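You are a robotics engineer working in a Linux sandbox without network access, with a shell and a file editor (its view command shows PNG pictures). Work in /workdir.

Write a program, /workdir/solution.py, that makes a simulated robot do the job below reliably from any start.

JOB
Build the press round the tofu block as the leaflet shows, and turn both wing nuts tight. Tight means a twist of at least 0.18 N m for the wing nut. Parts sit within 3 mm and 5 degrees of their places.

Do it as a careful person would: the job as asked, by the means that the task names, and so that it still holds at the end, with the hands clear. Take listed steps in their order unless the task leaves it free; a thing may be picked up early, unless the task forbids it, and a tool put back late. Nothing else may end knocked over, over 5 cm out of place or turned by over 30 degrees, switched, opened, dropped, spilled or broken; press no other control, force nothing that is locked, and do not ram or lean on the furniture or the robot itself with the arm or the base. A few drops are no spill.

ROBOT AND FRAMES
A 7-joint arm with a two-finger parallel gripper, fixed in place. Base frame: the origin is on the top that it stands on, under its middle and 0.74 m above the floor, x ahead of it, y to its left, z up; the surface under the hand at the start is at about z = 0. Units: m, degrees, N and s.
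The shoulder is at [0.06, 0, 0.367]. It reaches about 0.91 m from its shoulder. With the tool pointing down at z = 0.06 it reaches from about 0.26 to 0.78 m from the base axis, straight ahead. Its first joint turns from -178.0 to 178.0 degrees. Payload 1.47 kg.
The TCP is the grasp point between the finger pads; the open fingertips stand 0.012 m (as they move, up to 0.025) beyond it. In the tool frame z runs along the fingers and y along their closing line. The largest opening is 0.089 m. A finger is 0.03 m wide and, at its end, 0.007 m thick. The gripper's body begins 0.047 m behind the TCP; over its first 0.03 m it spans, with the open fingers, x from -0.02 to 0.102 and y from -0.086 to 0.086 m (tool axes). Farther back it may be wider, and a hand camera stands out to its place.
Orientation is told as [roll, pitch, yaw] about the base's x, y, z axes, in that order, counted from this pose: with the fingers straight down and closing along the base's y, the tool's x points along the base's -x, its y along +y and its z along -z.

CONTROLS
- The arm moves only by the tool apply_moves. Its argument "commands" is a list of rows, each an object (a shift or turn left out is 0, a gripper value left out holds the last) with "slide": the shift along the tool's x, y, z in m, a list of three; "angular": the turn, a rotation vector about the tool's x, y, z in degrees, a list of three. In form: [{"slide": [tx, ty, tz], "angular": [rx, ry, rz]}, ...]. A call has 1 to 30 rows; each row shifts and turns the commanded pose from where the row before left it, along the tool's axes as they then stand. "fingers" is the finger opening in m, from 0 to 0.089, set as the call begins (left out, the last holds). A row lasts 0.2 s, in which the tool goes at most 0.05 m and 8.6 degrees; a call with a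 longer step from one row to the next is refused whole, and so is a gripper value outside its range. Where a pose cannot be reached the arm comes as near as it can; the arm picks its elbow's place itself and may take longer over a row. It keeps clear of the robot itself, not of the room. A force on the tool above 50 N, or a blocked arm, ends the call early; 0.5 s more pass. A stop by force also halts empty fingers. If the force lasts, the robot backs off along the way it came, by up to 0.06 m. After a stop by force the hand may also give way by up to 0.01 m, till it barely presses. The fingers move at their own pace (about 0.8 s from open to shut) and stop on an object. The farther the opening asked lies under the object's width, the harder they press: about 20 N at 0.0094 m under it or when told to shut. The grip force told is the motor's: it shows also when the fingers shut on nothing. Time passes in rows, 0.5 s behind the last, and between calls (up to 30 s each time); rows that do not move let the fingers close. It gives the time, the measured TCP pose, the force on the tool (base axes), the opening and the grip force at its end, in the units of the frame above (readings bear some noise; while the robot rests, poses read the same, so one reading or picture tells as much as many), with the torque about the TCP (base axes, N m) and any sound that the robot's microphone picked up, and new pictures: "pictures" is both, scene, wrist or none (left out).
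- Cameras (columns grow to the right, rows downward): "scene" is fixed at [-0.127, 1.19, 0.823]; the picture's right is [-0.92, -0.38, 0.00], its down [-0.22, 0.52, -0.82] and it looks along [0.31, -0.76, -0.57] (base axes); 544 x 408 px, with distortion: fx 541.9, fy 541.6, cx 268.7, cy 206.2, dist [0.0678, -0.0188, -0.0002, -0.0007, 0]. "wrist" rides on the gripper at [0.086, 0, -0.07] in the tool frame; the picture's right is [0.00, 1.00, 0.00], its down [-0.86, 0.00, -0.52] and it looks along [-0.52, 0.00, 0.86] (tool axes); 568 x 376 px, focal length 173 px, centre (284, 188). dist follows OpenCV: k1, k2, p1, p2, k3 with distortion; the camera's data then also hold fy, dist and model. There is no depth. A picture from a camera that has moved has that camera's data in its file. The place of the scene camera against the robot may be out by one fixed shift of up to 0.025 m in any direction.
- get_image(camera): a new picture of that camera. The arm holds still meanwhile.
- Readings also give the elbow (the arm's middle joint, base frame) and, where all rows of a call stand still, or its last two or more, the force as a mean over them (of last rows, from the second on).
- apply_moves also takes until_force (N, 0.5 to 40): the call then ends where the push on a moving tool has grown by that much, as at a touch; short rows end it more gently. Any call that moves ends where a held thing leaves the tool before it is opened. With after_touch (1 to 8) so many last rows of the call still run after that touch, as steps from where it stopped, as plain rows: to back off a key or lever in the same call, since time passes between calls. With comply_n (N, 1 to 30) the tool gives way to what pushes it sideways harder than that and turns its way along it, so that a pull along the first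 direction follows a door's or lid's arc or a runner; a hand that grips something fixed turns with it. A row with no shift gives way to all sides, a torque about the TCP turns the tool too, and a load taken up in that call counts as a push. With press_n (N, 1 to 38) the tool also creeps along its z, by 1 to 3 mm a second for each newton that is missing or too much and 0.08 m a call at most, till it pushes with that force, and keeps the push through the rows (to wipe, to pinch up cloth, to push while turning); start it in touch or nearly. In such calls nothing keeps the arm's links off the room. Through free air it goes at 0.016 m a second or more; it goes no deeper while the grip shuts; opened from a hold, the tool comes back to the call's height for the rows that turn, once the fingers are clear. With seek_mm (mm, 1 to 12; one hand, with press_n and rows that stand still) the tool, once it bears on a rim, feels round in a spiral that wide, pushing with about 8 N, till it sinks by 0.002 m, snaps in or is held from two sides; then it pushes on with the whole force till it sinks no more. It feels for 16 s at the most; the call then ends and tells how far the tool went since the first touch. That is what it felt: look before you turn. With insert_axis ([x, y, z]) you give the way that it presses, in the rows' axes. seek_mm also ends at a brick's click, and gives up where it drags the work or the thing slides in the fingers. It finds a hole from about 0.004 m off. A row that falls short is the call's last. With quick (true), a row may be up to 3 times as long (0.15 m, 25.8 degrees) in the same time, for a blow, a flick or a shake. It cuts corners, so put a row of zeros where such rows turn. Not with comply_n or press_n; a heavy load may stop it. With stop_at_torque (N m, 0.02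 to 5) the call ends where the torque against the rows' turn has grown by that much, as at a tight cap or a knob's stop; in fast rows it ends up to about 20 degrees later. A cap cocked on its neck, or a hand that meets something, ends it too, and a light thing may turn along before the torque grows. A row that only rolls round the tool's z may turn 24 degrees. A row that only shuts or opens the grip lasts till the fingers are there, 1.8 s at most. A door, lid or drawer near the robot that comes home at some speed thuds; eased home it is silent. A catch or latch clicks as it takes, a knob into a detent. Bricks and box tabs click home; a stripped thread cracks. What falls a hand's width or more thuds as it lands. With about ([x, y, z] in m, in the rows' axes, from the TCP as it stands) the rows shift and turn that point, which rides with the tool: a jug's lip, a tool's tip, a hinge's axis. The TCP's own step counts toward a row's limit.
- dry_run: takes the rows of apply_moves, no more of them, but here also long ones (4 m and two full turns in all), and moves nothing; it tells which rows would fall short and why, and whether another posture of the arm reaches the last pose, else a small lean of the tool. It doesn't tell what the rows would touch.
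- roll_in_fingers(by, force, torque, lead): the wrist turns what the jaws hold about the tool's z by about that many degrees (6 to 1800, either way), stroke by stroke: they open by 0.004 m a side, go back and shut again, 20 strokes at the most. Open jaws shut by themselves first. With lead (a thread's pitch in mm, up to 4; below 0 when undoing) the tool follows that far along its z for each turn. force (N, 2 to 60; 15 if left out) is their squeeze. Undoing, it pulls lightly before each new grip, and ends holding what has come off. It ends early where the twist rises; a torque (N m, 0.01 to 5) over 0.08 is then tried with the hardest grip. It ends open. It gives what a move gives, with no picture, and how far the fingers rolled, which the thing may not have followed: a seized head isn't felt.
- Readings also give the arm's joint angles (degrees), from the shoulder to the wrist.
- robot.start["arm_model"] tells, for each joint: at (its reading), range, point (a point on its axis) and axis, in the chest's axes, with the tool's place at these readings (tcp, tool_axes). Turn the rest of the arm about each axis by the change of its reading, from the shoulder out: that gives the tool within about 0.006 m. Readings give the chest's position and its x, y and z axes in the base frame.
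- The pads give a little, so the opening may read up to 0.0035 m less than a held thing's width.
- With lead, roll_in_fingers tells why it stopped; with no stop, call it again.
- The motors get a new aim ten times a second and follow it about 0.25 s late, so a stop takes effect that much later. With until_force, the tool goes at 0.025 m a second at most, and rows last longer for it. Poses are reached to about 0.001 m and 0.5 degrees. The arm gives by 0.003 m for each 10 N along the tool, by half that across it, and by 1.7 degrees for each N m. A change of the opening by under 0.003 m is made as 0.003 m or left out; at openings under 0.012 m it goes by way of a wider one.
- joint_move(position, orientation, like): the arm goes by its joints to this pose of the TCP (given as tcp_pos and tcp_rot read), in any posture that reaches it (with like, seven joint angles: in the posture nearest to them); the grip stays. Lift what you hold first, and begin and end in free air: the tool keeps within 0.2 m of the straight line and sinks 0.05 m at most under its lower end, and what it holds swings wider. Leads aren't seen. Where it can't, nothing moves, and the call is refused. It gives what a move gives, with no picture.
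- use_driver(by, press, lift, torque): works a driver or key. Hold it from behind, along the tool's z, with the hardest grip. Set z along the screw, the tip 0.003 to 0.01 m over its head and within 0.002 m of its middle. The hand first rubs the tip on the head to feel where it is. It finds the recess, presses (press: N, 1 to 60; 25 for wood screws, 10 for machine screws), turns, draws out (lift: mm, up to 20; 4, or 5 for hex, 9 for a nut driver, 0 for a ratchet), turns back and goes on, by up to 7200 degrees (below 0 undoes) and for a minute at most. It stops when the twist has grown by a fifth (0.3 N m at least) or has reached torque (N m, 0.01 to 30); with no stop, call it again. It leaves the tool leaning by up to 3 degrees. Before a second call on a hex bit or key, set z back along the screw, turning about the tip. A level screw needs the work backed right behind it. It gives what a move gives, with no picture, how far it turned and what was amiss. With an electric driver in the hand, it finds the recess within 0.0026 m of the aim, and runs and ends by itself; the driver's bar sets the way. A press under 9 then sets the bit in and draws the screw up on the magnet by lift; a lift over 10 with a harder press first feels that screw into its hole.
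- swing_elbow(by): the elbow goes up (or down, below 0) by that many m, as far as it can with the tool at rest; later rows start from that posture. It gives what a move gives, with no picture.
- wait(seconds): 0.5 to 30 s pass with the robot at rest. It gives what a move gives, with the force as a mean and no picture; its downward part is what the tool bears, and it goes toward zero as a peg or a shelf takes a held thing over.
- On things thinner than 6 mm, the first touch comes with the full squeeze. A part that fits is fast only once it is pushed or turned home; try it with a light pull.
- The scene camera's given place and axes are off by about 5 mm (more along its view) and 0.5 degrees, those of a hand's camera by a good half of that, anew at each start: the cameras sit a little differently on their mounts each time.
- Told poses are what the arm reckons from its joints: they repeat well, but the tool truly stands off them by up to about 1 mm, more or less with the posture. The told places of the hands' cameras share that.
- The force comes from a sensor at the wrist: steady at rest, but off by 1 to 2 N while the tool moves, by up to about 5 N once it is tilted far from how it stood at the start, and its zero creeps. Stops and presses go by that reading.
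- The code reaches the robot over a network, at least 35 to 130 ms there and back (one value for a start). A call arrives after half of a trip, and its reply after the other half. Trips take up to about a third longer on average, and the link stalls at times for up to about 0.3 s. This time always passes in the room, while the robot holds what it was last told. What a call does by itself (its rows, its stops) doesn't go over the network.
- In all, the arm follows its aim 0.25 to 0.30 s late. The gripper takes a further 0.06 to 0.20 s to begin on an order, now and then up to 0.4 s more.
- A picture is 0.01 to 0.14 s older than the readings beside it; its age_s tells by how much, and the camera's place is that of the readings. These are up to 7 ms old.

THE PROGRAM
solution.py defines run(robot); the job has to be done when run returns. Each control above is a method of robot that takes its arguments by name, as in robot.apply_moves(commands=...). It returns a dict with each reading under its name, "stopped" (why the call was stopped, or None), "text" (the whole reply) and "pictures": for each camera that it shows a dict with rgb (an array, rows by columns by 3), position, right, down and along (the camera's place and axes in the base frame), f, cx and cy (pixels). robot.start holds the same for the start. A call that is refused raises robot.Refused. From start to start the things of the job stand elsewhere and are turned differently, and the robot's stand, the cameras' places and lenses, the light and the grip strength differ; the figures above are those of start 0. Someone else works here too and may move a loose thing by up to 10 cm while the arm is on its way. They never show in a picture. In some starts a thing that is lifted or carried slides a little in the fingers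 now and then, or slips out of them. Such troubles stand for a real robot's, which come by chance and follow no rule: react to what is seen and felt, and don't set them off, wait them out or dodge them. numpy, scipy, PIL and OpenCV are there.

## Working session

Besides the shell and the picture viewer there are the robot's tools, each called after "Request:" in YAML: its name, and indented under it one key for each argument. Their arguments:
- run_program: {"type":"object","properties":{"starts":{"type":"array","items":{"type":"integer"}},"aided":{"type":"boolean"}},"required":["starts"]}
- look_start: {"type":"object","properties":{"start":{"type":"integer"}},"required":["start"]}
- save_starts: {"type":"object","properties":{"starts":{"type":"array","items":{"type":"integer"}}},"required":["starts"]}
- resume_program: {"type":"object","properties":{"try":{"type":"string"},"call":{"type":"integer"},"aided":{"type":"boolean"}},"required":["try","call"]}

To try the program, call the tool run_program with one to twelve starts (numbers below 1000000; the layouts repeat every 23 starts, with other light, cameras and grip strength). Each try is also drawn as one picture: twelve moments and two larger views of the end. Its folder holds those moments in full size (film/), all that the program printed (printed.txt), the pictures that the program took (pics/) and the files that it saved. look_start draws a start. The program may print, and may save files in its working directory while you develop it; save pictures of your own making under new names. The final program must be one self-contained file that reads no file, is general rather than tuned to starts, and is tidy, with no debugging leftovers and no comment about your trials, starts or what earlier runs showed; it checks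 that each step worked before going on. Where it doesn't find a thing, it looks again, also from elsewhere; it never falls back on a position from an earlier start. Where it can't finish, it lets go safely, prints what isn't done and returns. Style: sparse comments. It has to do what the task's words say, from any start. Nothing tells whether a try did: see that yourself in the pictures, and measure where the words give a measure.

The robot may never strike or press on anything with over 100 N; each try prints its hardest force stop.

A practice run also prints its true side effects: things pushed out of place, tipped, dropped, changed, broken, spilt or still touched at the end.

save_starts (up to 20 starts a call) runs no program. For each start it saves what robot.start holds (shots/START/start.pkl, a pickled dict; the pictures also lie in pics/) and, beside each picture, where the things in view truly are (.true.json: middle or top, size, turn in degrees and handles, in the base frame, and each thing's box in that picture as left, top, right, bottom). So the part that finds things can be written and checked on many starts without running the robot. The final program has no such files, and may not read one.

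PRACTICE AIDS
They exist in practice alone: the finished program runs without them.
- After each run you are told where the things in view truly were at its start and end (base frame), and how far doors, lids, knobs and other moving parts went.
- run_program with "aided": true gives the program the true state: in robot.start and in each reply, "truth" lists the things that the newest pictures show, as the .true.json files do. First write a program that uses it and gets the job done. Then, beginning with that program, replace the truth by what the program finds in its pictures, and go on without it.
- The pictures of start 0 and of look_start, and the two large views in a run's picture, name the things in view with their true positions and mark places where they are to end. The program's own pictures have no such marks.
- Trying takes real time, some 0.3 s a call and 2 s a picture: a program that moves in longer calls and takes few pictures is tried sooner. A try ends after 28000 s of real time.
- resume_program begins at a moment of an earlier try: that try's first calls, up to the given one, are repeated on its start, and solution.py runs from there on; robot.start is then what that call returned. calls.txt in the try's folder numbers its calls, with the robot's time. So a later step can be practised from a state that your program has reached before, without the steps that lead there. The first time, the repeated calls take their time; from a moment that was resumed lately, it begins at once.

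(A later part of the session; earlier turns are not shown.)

```bash
cd /workdir; cat src/d_arm.py src/e_bench.py
```

```text
# ---------------------------------------------------------------- the arm

SHOULDER = np.array([0.06, 0.0, 0.367])
UPPER_ARM, FOREARM, WRIST = (0.293, 0.0525), (0.3425, 0.0775), (0.2468, 0.076)  # length and offset
TOOL_DOWN = np.diag([-1.0, 1.0, -1.0])
WIDE_OPEN = 0.089


class Failed(Exception):
    """A step didn't work."""


class Lost(Failed):
    """A part isn't where it was thought to be."""


def pointing_down(p, camera_side):
    """The tool at p, fingers down, with its camera toward the given heading."""
    return Pose(p, turn(Z, camera_side + 180) @ TOOL_DOWN)


def around_shoulder(azimuth, radius, z):
    return SHOULDER * [1, 1, 0] + turn(Z, azimuth) @ [radius, 0, z]


def reach_of(p):
    return np.linalg.norm((p - SHOULDER)[:2])


def outward(p):
    return unit((p - SHOULDER) * [1, 1, 0])


def dot(a, b):
    return (a * b).sum(-1, keepdims=True)


def tool_at(joints):
    links = [0 * X, 0 * X, 0 * X, (UPPER_ARM[1], 0, UPPER_ARM[0]), (-FOREARM[1], 0, FOREARM[0]), 0 * X,
             (-WRIST[1], 0, WRIST[0])]
    pose = Pose(SHOULDER)
    for link, axis, angle in zip(links, itertools.cycle((Z, Y)), joints):
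        pose = pose @ Pose(link, turn(axis, angle))
    return pose @ Pose(R=turn(Z, 180))


def postures(tool):
    """The elbow-up joint angles that reach a tool pose, and each one's loads: 0 at ease, 1 at a limit."""
    def angle(a, b, axis):
        return np.arctan2(dot(np.cross(a, b), axis), dot(a, b))

    def link_axis(link, length, offset):
        return unit(link * length + np.cross(elbow_axis, link) * offset)

    roll, branch = (column.reshape(-1, 1) for column in np.meshgrid(np.radians(np.arange(-168, 169, 2)), SIGNS))
    offset, hinge = tool.x * np.cos(roll) - tool.y * np.sin(roll), -tool.y * np.cos(roll) - tool.x * np.sin(roll)
    wrist = tool.p - SHOULDER - WRIST[0] * tool.z - WRIST[1] * offset
    upper, fore, span = np.hypot(*UPPER_ARM), np.hypot(*FOREARM), np.sqrt(dot(wrist, wrist))

    # The elbow lies on a circle round the line to the wrist, where the forearm is square to the wrist's hinge.
    line, along_line = wrist / span, (upper ** 2 - fore ** 2 + span ** 2) / (2 * span)
    radius, across = np.sqrt(np.abs(upper ** 2 - along_line ** 2)), unit(hinge - line * dot(hinge, line))
    slant = np.arctan2(radius, span - along_line) + np.arctan2(FOREARM[1], FOREARM[0])
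    aside = dot(hinge, line) / np.maximum(dot(hinge, across), 1e-9) / np.tan(slant)
    spoke = across * aside + np.cross(line, across) * branch * np.sqrt(np.abs(1 - aside ** 2))
    elbow = line * along_line + spoke * radius

    elbow_axis = unit(np.cross(elbow, wrist))
    upper_axis, fore_axis = link_axis(elbow, UPPER_ARM[0], -UPPER_ARM[1]), link_axis(wrist - elbow, *FOREARM)
    side = unit(np.cross(Z, upper_axis))
    side *= np.where(dot(side, elbow_axis) < 0, -1, 1)
    joints = np.degrees(np.hstack([angle(Y, side, Z), angle(Z, upper_axis, side), angle(side, elbow_axis, upper_axis),
                                   angle(upper_axis, fore_axis, elbow_axis) % (2 * np.pi),
                                   angle(elbow_axis, hinge, fore_axis), angle(fore_axis, tool.z, hinge), roll]))
    swung, flipped = np.abs(elbow_axis[:, 2:]), joints[:, 5:6] < 10
    loads = np.hstack([(joints - [0, 0, 0, 104.5, 0, 42, 0]) / [172, 112, 120, 64, 170, 125, 170],
                       0.95 * flipped, np.sqrt(swung / 0.7)])
    loads[:, 3:4] += 0.25 * swung * ~flipped  # The robot draws a swung elbow back up, which folds it further.
    elbow_up = dot(elbow_axis, np.cross(Z, wrist))[:, 0] > 0
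    usable = elbow_up & (np.abs(np.hstack([aside, along_line / upper, loads[:, :7]])) < 1).all(1)
    return joints[usable], np.abs(loads[usable])


def posture(tool):
    """The easiest joint angles for a tool pose, and their greatest load."""
    joints, loads = postures(tool)
    if not len(joints):
        return None, np.inf
    easiest = (loads ** 8).sum(1).argmin()
    return joints[easiest], loads[easiest].max()


def posture_for(path, now, inertia):
    """The joint angles from which the tool can best go along a path. inertia favours those near the present ones."""
    costs, after = np.zeros(1), None
    for tool in path[::-1]:
        joints, loads = postures(tool)
        if not len(joints):
            raise Failed("a pose is out of reach")
        onward = 0 if after is None else (costs + cdist(joints, after, "sqeuclidean") / 150).min(1)
        costs, after = onward + (loads ** 8).sum(1) + loads[:, 2] ** 2 + loads[:, -1] ** 4, joints
    change = inertia * (((after - now) / 180) ** 2).sum(1) + 0.5 * (after[:, 5] * now[5] < 0)
    return after[np.argmin(costs / len(path) + change)]


def joint_routes(start, goal):
    """Ways between two postures, as lists of postures: the straight one, then ones that draw the arm in."""
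    def drawn_in(share, shoulder):
        q = start + (goal - start) * share
        plumb = np.degrees(np.arctan(np.tan(np.radians(30 - shoulder)) * np.cos(np.radians(q[4]))))
        return np.array([q[0], shoulder, q[2], 150, q[4], plumb, q[6]])

    stations = [(0.5,), (0, 1), (0, 0.5, 1), (0, 0.25, 0.5, 0.75, 1)]
    return [[start, goal]] + [[start, *(drawn_in(share, shoulder) for share in shares), goal]
                              for shares in stations for shoulder in (-10, -22, -35)]


def between(a, b, share):
    return Pose(a.p + (b.p - a.p) * share, a.R @ cv2.Rodrigues(cv2.Rodrigues(a.R.T @ b.R)[0] * share)[0])


def steps(a, b, stride=0.045, twist=8.0):
    n = int(max(a.distance(b) / stride, a.angle(b) / twist)) + 1
    return [between(a, b, (i + 1) / n) for i in range(n)]


class Arm:
    """The robot's controls in the base frame. aim is the commanded pose, pose the measured one."""

    def __init__(self, robot):
        self.robot = robot
        self._read(robot.start)
        self.aim = self.pose

    def _read(self, reply):
        self.reply = reply
        turned = Rotation.from_euler("xyz", reply["tcp_rot"], degrees=True).as_matrix()
        self.pose = Pose(reply["tcp_pos"], turned @ TOOL_DOWN)
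        self.joints, self.opening = np.array(reply["joint angles"]), reply["gripper_width"]
        self.force, self.torque = np.array(reply["ft_force"]), np.array(reply["ft_torque"])
        self.squeeze, self.stopped = reply["gripper_force"], reply["stopped"]

    def _rows(self, path):
        """The rows for a path, rounded as the robot does it, and the pose at which they end."""
        rows, end = [], self.aim
        for pose in path:
            move = end.inv() @ pose
            slide, angular = move.p.round(4), Rotation.from_matrix(move.R).as_rotvec(degrees=True).round(1)
            rows.append({"slide": slide.tolist(), "angular": angular.tolist()})
            end = end @ Pose(slide, turn(angular, np.linalg.norm(angular)))
        return rows, end

    def follow(self, path, **options):
        """Runs through the poses, one row each. Tells whether the tool got to the last."""
        for part in (path[i:i + 30] for i in range(0, len(path), 30)):
            rows, end = self._rows(part)
            try:
                self._read(self.robot.apply_moves(commands=rows, **options))
            except self.robot.Refused as reason:
                raise Failed(f"the robot refused a move ({reason})") from reason
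            if self.stopped or self.pose.distance(end) > 5 * MM or self.pose.angle(end) > 3:
                passed = [self.pose]
                if "row's line" in str(self.stopped):
                    passed = [p for a, b in zip([self.aim] + part, part) for p in steps(a, b, 0.2 * MM, 0.2)]
                self.aim = min(passed, key=lambda p: p.distance(self.pose) + MM * p.angle(self.pose))
                return False
            self.aim = end
        return True

    def line(self, goal, stride=0.045, **options):
        return self.follow(steps(self.aim, goal, stride), **options)

    def move(self, goal, stride=0.045, **options):
        if not self.line(goal, stride, **options):
            raise Failed(f"the hand didn't get there ({self.stopped or 'out of reach'})")

    def shift(self, by, stride=0.045, **options):
        return self.line(self.aim.shifted(by), stride, **options)

    def rest(self, rows=2, **options):
        self.follow([self.aim] * rows, **options)

    def press_down(self, force, **options):
        self.rest(press_n=force, insert_axis=(-self.aim.R[2]).tolist(), **options)
        self.aim = self.pose

    def grip(self, opening):
        self.rest(1, fingers=float(np.clip(opening, 0, WIDE_OPEN)))

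    def swing_to(self, joints, splits=3):
        """Goes straight to a posture by the joints, in shorter legs where the robot refuses a long one.

        Tells whether the robot found a way."""
        goal = tool_at(joints)
        angles = Rotation.from_matrix(goal.R @ TOOL_DOWN).as_euler("xyz", degrees=True)
        try:
            self._read(self.robot.joint_move(position=goal.p.tolist(), orientation=angles.tolist(),
                                             like=joints.tolist()))
        except self.robot.Refused:
            return splits > 0 and all(self.swing_to(q, splits - 1) for q in ((self.joints + joints) / 2, joints))
        self.aim = goal
        if self.stopped or self.pose.distance(goal) > 5 * MM:
            self.aim = self.pose
            raise Failed(f"the arm stopped on its way ({self.stopped})")
        return True


# ---------------------------------------------------------------- what lies where

SURE = 0.3


class Thing:
    def __init__(self, kind, pose):
        self.kind, self.pose = kind, pose

    def __iter__(self):
        return iter((self.kind, self.pose))

    top = property(lambda self: self.pose(self.kind.corners)[:, 2].max())


class Bench:
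    def __init__(self, base):
        self.base = Thing(BASE, base)
        self.boards, self.fixtures, self.loose, self.seated = [], [Thing(ROBOT_STAND, Pose())], [], []
        self.phantoms = []  # things that seemed to be there, but weren't from close by

    def things(self, but=None):
        return [t for t in [self.base] + self.fixtures + self.loose + self.seated if t is not but]

    def floor(self, points, margin=0.0):
        """The height of the table, board or base plate under the points. margin widens the latter two."""
        level = np.zeros(np.shape(points)[:-1])
        for kind, pose in self.boards + [self.base]:
            size = kind.pieces[0].max(0)
            within = np.all(np.abs(pose.inv()(points))[..., :2] < size[:2] + margin, axis=-1)
            level = np.where(within, size[2], level)
        return level

    def riders(self):
        return [(kind, self.base.pose.inv() @ pose) for kind, pose in self.seated]

    def fit_press(self, starts, views, hidden_by=()):
        """Follows the press by all its parts, then by the base's own edges. Returns how sure that is."""
        pose, score = best_fit(BASE, starts, views, hidden_by, FLAT, (5, 3, 2, 2), riders=self.riders())
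        if score > SURE:
            self.move_base(pose.at_height(0))
            self.move_base(fit(*self.base, views, [*self.seated, *hidden_by], FLAT, (3, 2, 2))[0])
        return score

    def move_base(self, pose):
        for thing, (_, offset) in zip(self.seated, self.riders()):
            thing.pose = pose @ offset
        self.base.pose = pose

    def find_surroundings(self, views):
        def best(kind, found):
            return max((fit(kind, pose, views_of(pose.p, views, 4, 0.15), slack=FLAT, reaches=(12, 9, 6, 4, 3, 2))
                        for _, pose in itertools.islice(apart(found, 0.03, 5), 25)),
                       key=lambda result: result[1], default=(None, 0))

        middle = self.base.pose.p
        for kind in RACK, BOARD:
            pose, score = best(kind, sightings(kind, kind.rests, views, middle, 0.5))
            self.boards += [Thing(kind, pose)] * int(score > SURE)
        facing = [(middle + turn(Z, yaw) @ (0.3 * Y), [(turn(Z, yaw), 1)]) for yaw in range(0, 360, 6)]
        pose, score = best(LEAFLET, [s for spot, rests in facing
                                     for s in sightings(LEAFLET, rests, views_of(spot, views, 4, 0.15), spot, 0.1)])
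        self.fixtures += [Thing(LEAFLET, pose)] * int(score > SURE)

    def read_rack(self, rack, views):
        """Finds which way round the rack lies, and the sides that stand in its holders."""
        ways = []
        for pose in (rack @ Pose(R=turn(Z, yaw)) for yaw in range(0, 360, 90)):
            holders = Thing(HOLDERS, pose)
            sides = [Thing(kind, kind.resting(pose @ seat(*at), at[2] * MM)) for kind, at in RACK_SLOTS]
            fits = [self.settle(*side, views_of(side.pose.p, views), [holders] + [s for s in sides if s is not side])
                    for side in sides]
            seen = [Thing(side.kind, place) for side, (score, place) in zip(sides, fits) if score > SURE]
            ways.append((sum(score for score, _ in fits), holders, seen))
        _, holders, seen = max(ways, key=lambda way: way[0])
        self.fixtures.append(holders)
        self.loose += seen

    def settle(self, kind, pose, views, others):
        """Fits a loose thing to the pictures, lying flat or propped up. Returns how sure that is, and the pose."""
        def nearest_other(pose):
            return min(other.distance((place.inv() @ pose)(kind.surface[::5])).min() for other, place in others)

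        def height(pose):
            points = pose(kind.surface)
            return (points[:, 2] - self.floor(points, -3 * MM)).min()

        if not views:
            return 0.0, pose
        levels = sorted(set(self.floor(pose(kind.corners * 1.15))) | {float(self.floor(pose.p))},
                        key=lambda level: level != self.floor(pose.p))
        slack = TIPPED if kind is NUT and pose.tilt > 45 else FLAT
        pose = right_way_up(kind, pose)
        flat = kind.levelled(pose)
        found, score = best_fit(kind, [kind.resting(flat, level) for level in levels], views, others, slack)
        if len(levels) > 1 or nearest_other(pose) < 0.01 or pose.angle(flat) > 20:
            propped, better = best_fit(kind, [pose, found], views, others, PROPPED, (6, 6, 4, 3, 2, 2))
            for _ in range(2):
                if height(propped) < -MM or nearest_other(propped) > 6 * MM:
                    lowered = views[-1].cast(propped.p[None], propped.p[2] - height(propped))[0]
                    propped, better = fit(kind, Pose(lowered, propped.R), views, others, TIPPED, (3, 2, 2))
            if better > score + 0.05 and -3 * MM < min(height(propped), max(nearest_other(propped), 0)) < 6 * MM:
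                found, score, slack = propped, better, TIPPED
        for axis in (found.x, unit(np.cross(Z, found.x))) if kind.radius > 0.05 else ():
            starts = [found.shifted(step * MM * axis) for step in (0, -7, 7)]
            found, score = best_fit(kind, starts, views, others, slack, (4, 3, 2, 2))
        contrast = colour_contrast(kind, found, views, lookalikes(kind, others))
        return score * np.sqrt(np.clip(contrast / 0.45, 0, 1)), right_way_up(kind, found)

    def candidates(self, kind, rests, views, spots, radius, but=None, tries=8):
        """Scored poses for things of a kind near the spots, best first."""
        others = self.things(but)

        def vacant(pose):
            return all(other.distance(place.inv()(pose.p[None]))[0] > 2 * MM for other, place in others)

        def credit(pose):
            return 0.7 ** sum(other is kind and place.distance(pose) < 0.015 for other, place in self.phantoms)

        found = [sighting for spot in spots for sighting in
                 sightings(kind, rests, views_of(spot, views), spot, radius, lookalikes(kind, others))]
        likely = itertools.islice((pose for _, pose in apart(found, kind.radius / 2, 25) if vacant(pose)), tries)
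        fitted = [self.settle(kind, pose, views_of(pose.p, views), others) for pose in likely]
        credible = [(score * credit(pose), pose) for score, pose in fitted if score > SURE and vacant(pose)]
        return list(apart(credible, 0.8 * kind.radius))

    def free_seats(self, kind):
        taken = [self.base.pose.inv() @ thing.pose for thing in self.seated if thing.kind is kind]
        return [seat for seat in SEATS[kind] if all(seat.distance(other) > 0.02 for other in taken)]

    def parts_left(self):
        return [kind for kind in SEATS for _ in self.free_seats(kind)]

    def seats_under(self, thing):
        """The free seat in which a part sits, if any. A nut may be anywhere on its thread."""
        kind, pose = thing.kind, self.base.pose.inv() @ thing.pose
        distance, angle = (2.4 * MM, 2) if kind is TOFU else (2.8 * MM, 4)
        if kind is NUT:
            pose = Pose(pose.p - Z * np.clip(pose.p[2] - SEATS[NUT][0].p[2], 0, 8 * MM), swing(Z, pose.z))
        return [seat for seat in self.free_seats(kind)
                if seat.distance(pose) < distance and seat.angle(nearest_twin(kind, pose, seat)) < angle]

    def fit_in_seat(self, kind, seat, views, thing=None):
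        """How sure it is that a part sits in or near a seat, and its pose."""
        others, starts = self.things(thing), [self.base.pose @ seat]
        if kind is NUT:
            starts = [starts[0] @ Pose(lift * MM * Z, turn(Z, yaw)) for lift in (0, 3, 7) for yaw in range(0, 180, 20)]
        if thing:
            starts += [kind.levelled(thing.pose).at_height(seat.p[2])] + [thing.pose] * (kind is not TOFU)
        pose, score = best_fit(kind, starts, views, others, FLAT if kind is TOFU else SEATED, (5, 3, 2, 2))
        contrast = colour_contrast(kind, pose, views, lookalikes(kind, others))
        return score * np.sqrt(np.clip(contrast / 0.25, 0, 1)), pose

    def missing(self, kind):
        return len(SEATS[kind]) - sum(thing.kind is kind for thing in self.loose + self.seated)

    def on_floor(self, points):
        return np.column_stack([points[:, :2], self.floor(points)])

    def search(self, views, spots, sure):
        for kind in filter(self.missing, SEATS):
            found = self.candidates(kind, kind.rests, views, self.on_floor(spots), 0.06, tries=14 * self.missing(kind))
            self.loose += [Thing(kind, pose) for score, pose in found[:self.missing(kind)] if score > sure]

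    def rummage(self, kind, views, spot, radius, but=None):
        """Scored poses for things of a kind that may lie any way up near a spot, or on top of the press."""
        spots = self.on_floor(level_grid(spot, 0, radius * 0.6, int(radius > 0.06)).reshape(-1, 3))
        found = self.candidates(kind, kind.rests, views, spots, min(radius, 0.06), but, 14)
        levels = [0.005]
        if self.base.pose.distance(Pose(spot * [1, 1, 0])) < radius + 0.12:
            levels += [BASE_TOP * MM, *{round(thing.top / 0.02) * 0.02 for thing in self.seated}]
        for level in levels:
            found += self.candidates(kind, TUMBLES, views, [np.append(spot[:2], level)], radius, but, 14)
        return list(apart(found, 0.8 * kind.radius))

    def take_stock(self, views):
        """Looks for the parts that aren't accounted for: on the boards first, then farther round them."""
        grid = level_grid(self.base.pose.p, 0, 0.12, 7).reshape(-1, 3)
        distance = np.min([np.linalg.norm(grid - pose.p, axis=1) for _, pose in self.boards + [self.base]], axis=0)
        self.search(views, grid[distance < 0.22], 0.5)
        self.search(views, grid[distance < 0.4], 0.4)
```

```bash
cd /workdir; cat src/f_plan.py
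```

```text
# ---------------------------------------------------------------- choosing grasps

CRUISE = 0.21
LEVEL = 30  # the tilt up to which a part counts as upright
RIGHTS_ITSELF = {NUT: 32, COLLAR: 40, TOFU: 48, BAR: 52, LID: 56}  # the tilt from which a part falls upright
STOP, SHOVE, SHAKY = 12, 1.5, 5  # the costs of putting a part down anew, of pushing it aside and of a doubtful grip
WRIST_SKIN = unit(np.vstack([box(1, 1, 1), np.eye(3), -np.eye(3)])) * 0.065


def overhead(tool, z=CRUISE):
    """The pose at the travelling height from which the tool comes down to a pose."""
    return Pose(around_shoulder(heading(tool.p - SHOULDER), min(reach_of(tool.p), 0.66), max(z, tool.p[2])), tool.R)


class Room:
    """The things on the bench as upright blocks, to keep the hand clear of them."""

    def __init__(self, bench, but=None):
        self.bench, self.blocks = bench, []
        self.slopes = [thing for thing in bench.fixtures if thing.kind is LEAFLET]
        for kind, pose in bench.things(but):
            for piece in [] if kind is LEAFLET else [kind.corners] if kind is NUT else kind.pieces:
                middle, size, yaw = cv2.minAreaRect(np.float32(pose(piece)[:, :2]))
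                top = Pose([*middle, pose(piece)[:, 2].max()], turn(Z, yaw))
                self.blocks.append((top.inv(), np.array([*size, 0]) / 2))

    def gap(self, points, enough=0.015):
        """The least distance of the points from any thing, up to enough."""
        middle, extent = (points.min(0) + points.max(0)) / 2, np.linalg.norm(np.ptp(points[:, :2], axis=0)) / 2
        for frame, half in self.blocks:
            if np.linalg.norm(frame(middle)[:2]) < extent + half.sum() + enough:
                local = frame(points[points[:, 2] < enough - frame.p[2]])
                local[:, :2] = np.abs(local[:, :2])
                enough = np.linalg.norm(np.maximum(local - half, 0), axis=1).min(initial=enough)
        margins = 5 * MM + points[:, 2] / 5
        return min([enough] + [(kind.distance(pose.inv()(points)) - margins).min() for kind, pose in self.slopes])

    def cost(self, tool, *openings):
        """How awkward a pose of the hand is; infinite where it can't be taken."""
        joints, strain = posture(tool)
        if strain >= 1 or reach_of(tool.p - 0.33 * tool.z) > max(0.52, reach_of(tool.p) + 0.13):
            return np.inf
        wrist = WRIST_SKIN - WRIST[0] * Z - WRIST[1] * turn(Z, -joints[6])[:, 0]
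        points = tool(np.vstack([finger_skin(round(opening / MM)) for opening in openings] + [HOUSING, wrist]))
        low = points[points[:, 2] < 0.012]
        gap = self.gap(points)
        if gap < 1.5 * MM or np.any(low[:, 2] < self.bench.floor(low, MM) - 0.5 * MM):
            return np.inf
        return 2 * strain ** 6 + (4 * MM / gap) ** 1.5


class Grasp:
    """A pose of the tool on a part, in the part's frame. A direct one is fit for bringing the part to its seat."""

    def __init__(self, tool, width, play, cost, direct):
        self.tool, self.width, self.opening = tool, width * MM, (width + play) * MM
        self.cost, self.direct = cost, direct


class Shove(Grasp):
    """The pose from which the shut fingers push a part along a stroke, which is given in the base frame."""

    def __init__(self, tool, stroke):
        super().__init__(tool, 0, 0, SHOVE, False)
        self.stroke = stroke


def pinch(point, camera_side, width, depth, pitch=0, lean=0):
    """The tool with its fingertips depth mm beyond a point, at an opening of width mm."""
    R = pointing_down(point, camera_side).R @ turn(X, lean) @ turn(Y, pitch)
    return Pose(point - R[:, 2] * (fingertip(width * MM) - depth * MM), R)


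@functools.cache
def upright_grasps(kind):
    def family(width, play, depths, pitches=(0,), shifts=(0,), sides=(0, 180), extra=0.0):
        for side, depth, pitch, shift in itertools.product(sides, depths, pitches, shifts):
            cost = extra + min((pitch / 25) ** 2, abs(pitch) / 20) + abs(shift) / 25 + (depths[0] - depth) / 8
            point = kind.high * Z + turn(Z, side) @ X * shift * MM
            direct = kind is not NUT or pitch == shift == 0
            yield Grasp(pinch(point, side, width, depth, pitch), width, play, cost, direct)

    if kind is TOFU:
        by_the_ends = [family(87.5, 1.5, (28 - abs(pitch) / 10,), (pitch,), (-pitch / 6,), (90, 270), 2)
                       for pitch in range(-50, 51, 5)]
        return [*family(55, 12, (28,), (0, -10, 10, -20, 20, 30), (0, -10, 10)), *itertools.chain(*by_the_ends)]
    if kind is LONG_SIDE:
        return [*family(10, 12, (14,), (0, -12, 12), (0, -15, 15))]
    if kind is SHORT_SIDE:
        return [*family(10, 10, (10,), (-20, 20, -26, 26), (0, -4, 4, -8, 8))]
    if kind is LID:
        return [*family(26, 14, (18, 13), (0, -15, 15, -30, 30)),
                *family(56, 14, (18, 13), (0, -15, 15, -30, 30), sides=(90, 270), extra=0.5)]
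    if kind is BAR:
        return [*family(30, 14, (13, 10), (0, -10, 10), (0, -15, 15, -30, 30))]
    if kind is COLLAR:
        return [*family(24, 12, (10,), shifts=(0, -7, 7), sides=range(0, 360, 15)),
                *family(24, 12, (8,), (-10, 10), sides=range(0, 360, 15), extra=0.5)]
    return [*family(42, 12, (18, 13, 9), (0, -15, 15), (0, -8, 8), sides=(90, 270))]


def closing_lines(kind, pose):
    """The lines along which the fingers could close on a part, each with whether it runs diagonally."""
    if kind in (NUT, COLLAR):
        start = heading(pose.z if LEVEL < pose.tilt < 180 - LEVEL else pose.x)
        return [(yaw % 180 > 0, turn(Z, start + yaw) @ Y) for yaw in range(0, 360, 15)]
    return [(False, sign * axis) for axis in pose.R.T for sign in SIGNS if abs(axis[2]) < 0.75]


def rate_pinch(points, flat_faces):
    """How two pads meet a part whose surface points are given in mm from the middle of the fingertips.

    Returns a cost for meeting it askew, at a slope or barely, the middle of the grip and its width."""
    def between_pads(margin):
        return points[(np.abs(points[:, 0]) < 15 + margin) & (points[:, 2] < max(margin, -1))]

    within = between_pads(-2)
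    if len(within) < 10 or np.ptp(within[:, 1]) > 78 or points[np.abs(points[:, 0]) < 35, 2].min() < -62:
        return np.inf, 0, 0
    near, far = (within[y > y.max() - 0.7][:, ::2] for y in (within[:, 1], -within[:, 1]))
    width = np.ptp(within[:, 1])
    skew = np.degrees(np.arctan2(np.linalg.norm(near.mean(0) - far.mean(0)), width))
    slope = np.ptp(between_pads(2)[:, 1]) - width
    barely = 8 / min(len(near), len(far)) if flat_faces else np.abs([near[:, 0].mean(), far[:, 0].mean()]).max() / 12
    return (skew / 15) ** 2 + (slope / 1.5) ** 2 + barely ** 4, within[:, 1].max() - width / 2, width


def lying_grasps(kind, pose, floor):
    """Grasps on a part however it lies."""
    surface, small = pose(kind.surface), kind in (NUT, COLLAR)
    shifts = np.arange(-20, 21, 4) * MM if small else np.linspace(-0.6, 0.6, 9) * kind.radius
    pitches = (0, -15, 15) if small else range(-60, 61, 15)
    for (diagonal, line), shift in itertools.product(closing_lines(kind, pose), shifts):
        up = unit(Z - line * line[2])
        frame = Pose(pose.p, np.stack([np.cross(line, up), line, up], 1)) @ Pose(shift * X)
        column = frame.inv()(surface)
        column = column[np.abs(column[:, 0]) < 15 * MM]
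        if not len(column) or np.ptp(column[:, 1]) > 0.095:
            continue
        low, high = column.min(0), column.max(0)
        level = max(low[2] - 6 * MM, high[2] - {COLLAR: 18, TOFU: 28, BAR: 22}.get(kind, 45) * MM)
        for pitch in pitches:
            tips = frame @ pointing_down(Z * (level + 15 * MM * np.sin(np.radians(abs(pitch)))), 0)
            tips = tips @ Pose(R=turn(Y, pitch))
            corners = tips(box(15, (low[1] / MM - 12, low[1] / MM, high[1] / MM, high[1] / MM + 12), (0,)))
            tips = tips.shifted(up * max(0, (floor(corners, 2 * MM) - corners[:, 2]).max()) / up[2])
            cost, middle, width = rate_pinch(tips.inv()(surface) / MM, not small)
            if cost < 8:
                tool = pose.inv() @ tips @ Pose([0, middle * MM, -fingertip(width * MM)])
                shaky = diagonal or (small and width * MM < 1.8 * kind.high[0])
                cost += SHAKY * shaky + abs(shift) / 0.05 + (pitch / (8 if small else 60)) ** 2
                yield Grasp(tool, width, 10, cost, False)


def ways_down(kind, grasp):
    """How a part held so can be put down to advantage: what that costs, which of its directions is up when it is
    let go, and which is up once it has come to rest."""
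    halfway = {LONG_SIDE: (X, -X), SHORT_SIDE: (X, -X), NUT: (Y, -Y)}.get(kind, ())
    stances = [(0, Z)] + [(0, -Z)] * (kind in REVERSIBLE) + [(STOP, up) for up in halfway]
    hand = grasp.tool(np.vstack([finger_skin(round(grasp.width / MM)), HOUSING]))
    for cost, up in stances:
        slant, most = angle_between(up, -grasp.tool.z), 0 if cost else RIGHTS_ITSELF.get(kind, 0)
        tipped = [(tilt, turn(np.cross(grasp.tool.z, up), tilt) @ up)
                  for tilt in range(0, most + 1, 4) if 0 <= slant - tilt < 75]
        clear = [(cost + tilt / 10 + ((slant - tilt) / 60) ** 4, tip, up) for tilt, tip in tipped
                 if (hand @ tip).min() > (kind.corners @ tip).min() - 2 * MM]
        yield from sorted(clear, key=first)[:5]


class Planner:
    """Finds how to take a part so that it gets to one of its seats, if need be by way of a stop on the bench.

    It shuns the poses of the tool that have led to mishaps."""

    def __init__(self, bench, thing, mishaps=()):
        self.bench, self.thing, self.kind, self.room = bench, thing, thing.kind, Room(bench, thing)
        self.mishaps, self.best_seat = mishaps, functools.cache(self._best_seat)

    def distrust(self, tool):
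        return 4 * sum(bad.angle(tool) < 8 and bad.distance(tool) < 0.01 for bad in self.mishaps)

    def hand_cost(self, tool, *openings):
        return self.room.cost(tool, *openings) + self.distrust(tool)

    def _best_seat(self, grasp):
        """The cost and the pose of the easiest free seat for a part held so."""
        turns = range(0, 360, 15 if self.kind in (COLLAR, NUT) else 180)
        stroke = [Pose(R=turn(Z, yaw)) @ grasp.tool for yaw in ((0, -90, -180) if self.kind is NUT else (0,))]
        seats = self.bench.seats_under(self.thing) or self.bench.free_seats(self.kind)
        poses = [seat @ Pose(R=turn(Z, yaw)) for seat in seats for yaw in turns]
        costs = [max(self.hand_cost(self.bench.base.pose @ pose @ tool, grasp.opening) for tool in stroke)
                 for pose in poses]
        return min(costs), poses[np.argmin(costs)]

    def spots(self):
        """Level, empty places on and between the boards, nearby and at an easy reach."""
        corners = np.vstack([pose(kind.corners) for kind, pose in self.bench.boards + [self.bench.base]])
        area = cv2.convexHull(np.float32(corners[:, :2]))
        scored = []
        for spot in level_grid(self.bench.base.pose.p, 0, 0.025, 24).reshape(-1, 3):
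            levels = self.bench.floor(spot + circle(0, 45, 0, 12))
            if cv2.pointPolygonTest(area, spot[:2], False) > 0 and levels.min() == levels.max() < 0.02:
                gap, way = self.room.gap(spot[None], 0.15), np.linalg.norm((spot - self.thing.pose.p)[:2])
                score = gap - abs(reach_of(spot) - 0.4) / 2 - way / 6
                scored += [(score, Pose(spot + levels[0] * Z))] * int(gap > 0.035)
        return [pose.p for _, pose in itertools.islice(apart(scored, 0.06), 4 if self.kind.radius < 0.03 else 8)]

    def fits_there(self, pose):
        points = pose(self.kind.surface[::3])
        return np.ptp(self.bench.floor(points)) == 0 and self.room.gap(points) > 0.012

    def best_grasp(self, pose, bias=lambda tool: 0, best=np.inf):
        """The cost and the grasp that is best for the part at a pose."""
        def onward(grasp):
            seated = self.best_seat(grasp)[0] if grasp.direct else np.inf
            if seated < STOP:
                return seated
            return min(seated, STOP + min(map(first, ways_down(self.kind, grasp)), default=3 * STOP))

        chosen, upright = None, upright_grasps(self.kind) if pose.tilt < 2 * LEVEL else []
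        for least, choice in (0, upright), (STOP, lying_grasps(self.kind, pose, self.bench.floor)):
            if least >= best:
                break
            for cost, grasp in sorted(((grasp.cost + bias(pose @ grasp.tool), grasp) for grasp in choice), key=first):
                if cost + least >= best:
                    break
                cost += 0 if grasp.direct else onward(grasp)
                if cost < best:
                    cost += self.hand_cost(pose @ grasp.tool, grasp.width, grasp.opening)
                if cost < best and grasp.direct:
                    cost += onward(grasp)
                if cost < best:
                    best, chosen = cost, grasp
        return best, chosen

    def shoves(self, pose):
        """The ways to push the part along: how awkward each is, the push, and where it leaves the part."""
        kind, floor, surface = self.kind, self.bench.floor, pose(self.kind.surface)
        for yaw, length in itertools.product(range(0, 360, 15), (0.025, 0.04, 0.06)):
            lane = Pose(pose.p * [1, 1, 0], turn(Z, yaw))
            track = np.vstack([surface[::3] + lane.x * length * share for share in (0.4, 0.7, 1)])
            if self.room.gap(track) < MM or np.any(track[:, 2] < floor(track) - 4 * MM):
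                continue
            end = kind.levelled(pose.shifted(lane.x * length))
            end = kind.resting(end, floor(end.p))
            around = np.vstack([end(kind.corners) + offset for offset in circle(0, 25, 0, 8)])
            cramped = 8 * np.mean(floor(around) > floor(end.p)) - 50 * self.room.gap(around, 0.04) + 10 * length
            ahead = lane.inv()(surface)
            ahead = ahead[np.abs(ahead[:, 1]) < 17 * MM]
            for side, lift in itertools.product((-90, 0, 90), (1.5 * MM, 14 * MM)):
                fingers = pinch(0 * Z, side, 0, 0)(finger_skin(0))
                back = ahead[:, 0].min() - fingers[fingers[:, 2] < ahead[:, 2].max(), 0].max() - 4 * MM
                sole = fingers[fingers[:, 2] < MM] + back * X
                level = max(floor(lane(sole + share * length * X), 2 * MM).max() for share in (0, 1.5)) + lift
                met = ahead[ahead[:, 2] > level + 3 * MM, 0]
                if len(met):
                    tool = lane @ pinch(np.array([back, 0, level]), side, 0, 0)
                    stroke = lane.x * (met.min() - sole[:, 0].max() + length)
                    cost = cramped + (side == 0) + 50 * lift + self.distrust(tool)
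                    yield cost, Shove(pose.inv() @ tool, stroke), end

    def first_move(self, pose, bias=lambda tool: 0):
        """The cost and the best grasp, or a push where that leads to a surer one."""
        best, chosen = self.best_grasp(pose, bias)
        if chosen and chosen.cost + self.distrust(pose @ chosen.tool) < SHAKY and best < 2 * STOP:
            return best, chosen
        rated = []
        for cost, shove, end in sorted(self.shoves(pose), key=lambda item: item[0] + bias(pose @ item[1].tool)):
            tool = pose @ shove.tool
            effort = max(self.hand_cost(tool.shifted(share * shove.stroke), 0) for share in (0, 0.5, 1))
            rated += [(SHOVE + effort / 2 + bias(tool), shove, end)] * int(effort < np.inf)
            if len(rated) == 6:
                break
        for cost, shove, end in rated:
            onward, grasp = self.best_grasp(end, best=best - cost - 0.5)
            if grasp:
                best, chosen = cost + onward, shove
        return best, chosen

    def stop(self, grasp, pose):
        """How to put down a part that is held at a pose, and how it will then rest."""
        ways, as_it_is = list(ways_down(self.kind, grasp)), (0, pose.R[2], pose.R[2])
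        for choice in [way for way in ways if way[0] < STOP], [way for way in ways if way[0] >= STOP], [as_it_is]:
            options = []
            for spot, yaw, (cost, *ups) in itertools.product(self.spots, range(0, 360, 15), choice):
                put = turn(Z, yaw) @ swing(ups[0], Z)
                put, rest = (self.kind.resting(Pose(spot, R), spot[2]) for R in (put, swing(put @ ups[1], Z) @ put))
                if self.fits_there(rest):
                    cost += self.hand_cost(put.shifted(2 * MM * Z) @ grasp.tool, grasp.opening)
                    cost += 2 * put.distance(pose) + put.angle(pose) / 180
                    options.append((cost, put, right_way_up(self.kind, rest)))
            best, chosen = np.inf, None
            for cost, put, rest in sorted(options, key=first)[:20]:
                cost += self.room.cost(overhead(put @ grasp.tool), grasp.opening)
                onward, next_grasp = self.best_grasp(rest, best=best - cost) if cost < best else (0, None)
                if next_grasp:
                    best, chosen = cost + onward, (put, rest)
            if chosen:
                return chosen
        raise Failed(f"there is no place to put the {self.kind.name} down")
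```

```bash
cd /workdir; cat src/g_eyes.py
```

```text
# ---------------------------------------------------------------- getting about and looking

LOW, HIGH = 0.1, 0.185  # travelling heights: over the loose parts, and over the studs too
SELF_MARGIN = 0.05  # how far the robot keeps the hand from its stand when it moves by the joints


class Scout:
    """Moves the hand through free air, and keeps the model of the bench up to date from its camera."""

    def __init__(self, robot):
        self.robot, self.arm, self.mount, self.bench = robot, Arm(robot), Pose(), None

    def room(self):
        return Room(self.bench or Bench(Pose(-X)))

    def look(self):
        picture = self.robot.get_image(camera="wrist")["pictures"]["wrist"]
        u, _, v = np.linalg.svd(np.stack([picture[axis] for axis in ("right", "down", "along")], 1))
        return View(picture, Pose(picture["position"], u @ v) @ self.mount, self.arm.pose, self.arm.opening)

    def hand(self):
        return np.vstack([finger_skin(round(self.arm.opening / MM)), HOUSING])[::3]

    def outline(self):
        """Points all over the hand and its load, in the tool's frame."""
        return self.hand()

    def aloft(self, tool, level=HIGH):
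        above = overhead(tool, level - (self.outline() @ tool.R[2]).min())
        return above.shifted(outward(above.p) * max(0, SELF_MARGIN - ROBOT_STAND.distance(above(self.hand())).min()))

    def rise(self, level=HIGH):
        arm = self.arm
        for sidestep in 0, 0, 4 * MM:
            top = self.aloft(arm.aim, level)
            if arm.aim.p[2] > top.p[2] - 5 * MM:
                return
            start = arm.aim.shifted(sidestep * outward(top.p))
            clear = start.at_height(max(start.p[2], top.p[2] - (level - LOW)))
            if arm.follow(steps(start, clear, 0.02) + steps(clear, self.aloft(start, level), 0.02)):
                return
        raise Failed(f"the hand can't be lifted ({arm.stopped})")

    def risk(self, route):
        """How near a way by the joints takes the hand to things, or how far astray; 0 where it is safe."""
        room, outline = self.room(), self.outline()
        tools = [tool_at(q) for a, b in zip(route, route[1:]) for q in np.linspace(a, b, int(np.abs(b - a).max() / 2) + 6)]
        ends = tools[0], tools[-1]
        tight = max(0.015 - room.gap(tool(outline)) for tool in tools[1:-1]) - max(0.015 - room.gap(tool(outline)) for tool in ends)
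        wide = max(min(tool.p[2] - 0.33, reach_of(tool.p) - 0.5) for tool in tools)
        low = min(tool.p[2] for tool in ends) - 0.015 - min(tool.p[2] for tool in tools)
        tipped = max(tool.z[2] for tool in tools) - max(tool.z[2] for tool in ends) - 0.4
        return 10 * max(tight, 0) + max(wide, 0) + max(low, 0) + max(tipped, 0)

    def travel(self, goal, *then, inertia=0.3, level=HIGH):
        """Goes to a pose over the top of everything, in a posture that also suits the poses that come next."""
        arm, above = self.arm, self.aloft(goal, level)
        self.rise(level)
        stations = [above, goal, *then]
        path = [above] + [tool for a, b in zip(stations, stations[1:]) for tool in steps(a, b, 0.06, 50)]
        joints = posture_for(path, arm.joints, inertia)
        safe = not self.risk([arm.joints, joints])
        if level < HIGH and not (safe and self.room().gap(above(self.outline())) > 8 * MM):
            return self.travel(goal, *then, inertia=inertia)
        arrived = safe and arm.swing_to(joints)
        for rank in range(3):
            arrived = arrived or all(map(arm.swing_to, sorted(joint_routes(arm.joints, joints), key=self.risk)[rank][1:]))
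        if not arrived:
            raise Failed("the arm finds no way there")
        if goal.distance(above) > MM:
            arm.move(goal, 0.025)

    def look_at(self, spot, side, height=0.25):
        """A view from above a spot, with the camera turned by about side degrees from outward."""
        room, azimuth = self.room(), np.clip(heading(spot - SHOULDER), -125, 90)
        options = []
        for radius, yaw in itertools.product(np.arange(0.22, 0.67, 0.04), side + np.arange(-60, 61, 30)):
            camera = around_shoulder(azimuth, radius, height)
            tool = pointing_down(camera - turn(Z, azimuth + yaw) @ X * 0.05, azimuth + yaw)
            options.append((room.cost(tool, WIDE_OPEN) + abs(radius - reach_of(spot)) * 20 + abs(yaw - side) / 90, tool))
        self.travel(min(options, key=first)[1])
        return self.look()

    def sweep(self, side):
        """Views of the whole table, from an arc round the robot."""
        self.rise()
        self.arm.grip(WIDE_OPEN)
        azimuths, views = range(90, -121, -35), []
        for azimuth in azimuths if heading(self.arm.aim.p - SHOULDER) > -15 else azimuths[::-1]:
            self.travel(pointing_down(around_shoulder(azimuth, 0.36, 0.32), azimuth + side) @ Pose(R=turn(Y, 12)))
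            views.append(self.look())
        return views

    def study_base(self, guess, from_afar):
        """Looks at the base from several sides, which also tells how the camera sits on its mount."""
        azimuth, views = heading(guess.p - SHOULDER), []
        across = azimuth + (heading(guess.y) - azimuth + 90) % 180 - 90
        for side in sorted([azimuth - 100, azimuth + 100], key=lambda s: -abs(s - across)) + [across]:
            self.travel(pointing_down(guess.p + 0.19 * Z, side))
            views.append(self.look())
        base, mount, score = calibrate(*rough_calibration(views), from_afar + views)
        if score > 0.5:
            self.arm.move(self.arm.aim.at_height(0.19).shifted(base.p - guess.p), fingers=0.04)
            self.arm.move(self.arm.aim.at_height(0.11), 0.02)
            base, self.mount, _ = calibrate(base, mount, from_afar + views + [self.look()])
            self.bench = Bench(base)

    def survey(self):
        views = []
        for side in 70, -70:
            views += self.sweep(side)
            for _, guess in itertools.islice(apart([s for view in views for s in base_sightings(view)], 0.05), 2):
                self.study_base(guess, views_of(guess.p, views, 3, 0.1))
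                if self.bench:
                    for view in views:
                        view.camera = view.camera @ self.mount
                    return self.survey_boards(views)
        raise Failed("the base of the press wasn't found")

    def survey_boards(self, views):
        self.bench.find_surroundings(views)
        self.rise()
        self.arm.grip(WIDE_OPEN)
        for kind, pose in self.bench.boards:
            aside = 0.07 * unit(np.cross(Z, pose.p - SHOULDER))
            views += [self.look_at(pose.p + sign * aside, sign * 70) for sign in SIGNS]
            if kind is RACK:
                self.bench.read_rack(pose, views)
        self.bench.take_stock(views)

    def track_base(self, view, hidden_by=()):
        starts = [self.bench.base.pose @ Pose(8 * MM * way) for way in (0 * X, X, -X, Y, -Y)]
        return self.bench.fit_press(starts, [view], hidden_by)

    def search_base(self):
        bench, base = self.bench, self.bench.base.pose
        for sides in (-80, 80), (-30, 30, 120):
            views = [self.look_at(base.p, side, 0.28) for side in sides]
            guesses = itertools.islice(apart(press_sightings(base, bench.riders(), views), 5 * MM, 2), 5)
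            if bench.fit_press([base, *map(second, guesses)], views) > SURE:
                return
        raise Failed("the base isn't where it was")

    def recognise(self, thing, views):
        """Brings a loose part's pose up to date."""
        kind, bench, others = thing.kind, self.bench, self.bench.things(thing)
        found = [bench.settle(kind, thing.pose, views, others)]
        if kind is NUT:
            found += bench.candidates(kind, kind.rests, views, bench.on_floor(thing.pose.p[None]), 0.02, thing)
        if max(found, key=first)[0] < 0.5:
            found += bench.rummage(kind, views, thing.pose.p, 0.02, thing)
        score, pose = max(found, key=first)
        if score < SURE or fit(kind, pose, views[-1:], others, reaches=(2, 2))[1] < 0.8 * SURE:
            bench.phantoms.append(Thing(*thing))
            raise Lost(f"the {kind.name} isn't where it was")
        thing.pose = nearest_twin(kind, pose, thing.pose)
        return score

    def look_round(self, spot):
        """Checks the loose parts near a spot, and looks there for those that are missing."""
        bench, views = self.bench, [self.look_at(spot, side) for side in (-80, 80)]
        for thing in [thing for thing in bench.loose if np.linalg.norm((thing.pose.p - spot)[:2]) < 0.15]:
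            score, pose = bench.settle(*thing, views, bench.things(thing))
            if score > 0.4:
                thing.pose = pose
            else:
                bench.loose.remove(thing)
        for kind in filter(bench.missing, SEATS):
            found = bench.rummage(kind, views, spot, 0.16)
            if kind is bench.parts_left()[0]:
                seated = [bench.fit_in_seat(kind, seat, views) for seat in bench.free_seats(kind)]
                found = list(apart(found + [(score + 0.1, pose) for score, pose in seated if score > 0.45], 0.02))
            bench.loose += [Thing(kind, pose) for score, pose in found[:bench.missing(kind)] if score > 0.4]

    def find(self, kind):
        """The loose parts of a kind. Those that are missing are searched for all over the table."""
        bench = self.bench
        for _, place in [bench.base] + bench.boards:
            if bench.missing(kind):
                self.look_round(place.p)
        for side in -70, 70, 0:
            if bench.missing(kind):
                bench.take_stock(self.sweep(side) + [self.look_at(pose.p, side) for _, pose in bench.boards])
            if any(thing.kind is kind for thing in bench.loose):
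                return [thing for thing in bench.loose if thing.kind is kind]
        if bench.phantoms:
            bench.phantoms.clear()
            return self.find(kind)
        raise Failed(f"the {kind.name} wasn't found")
```

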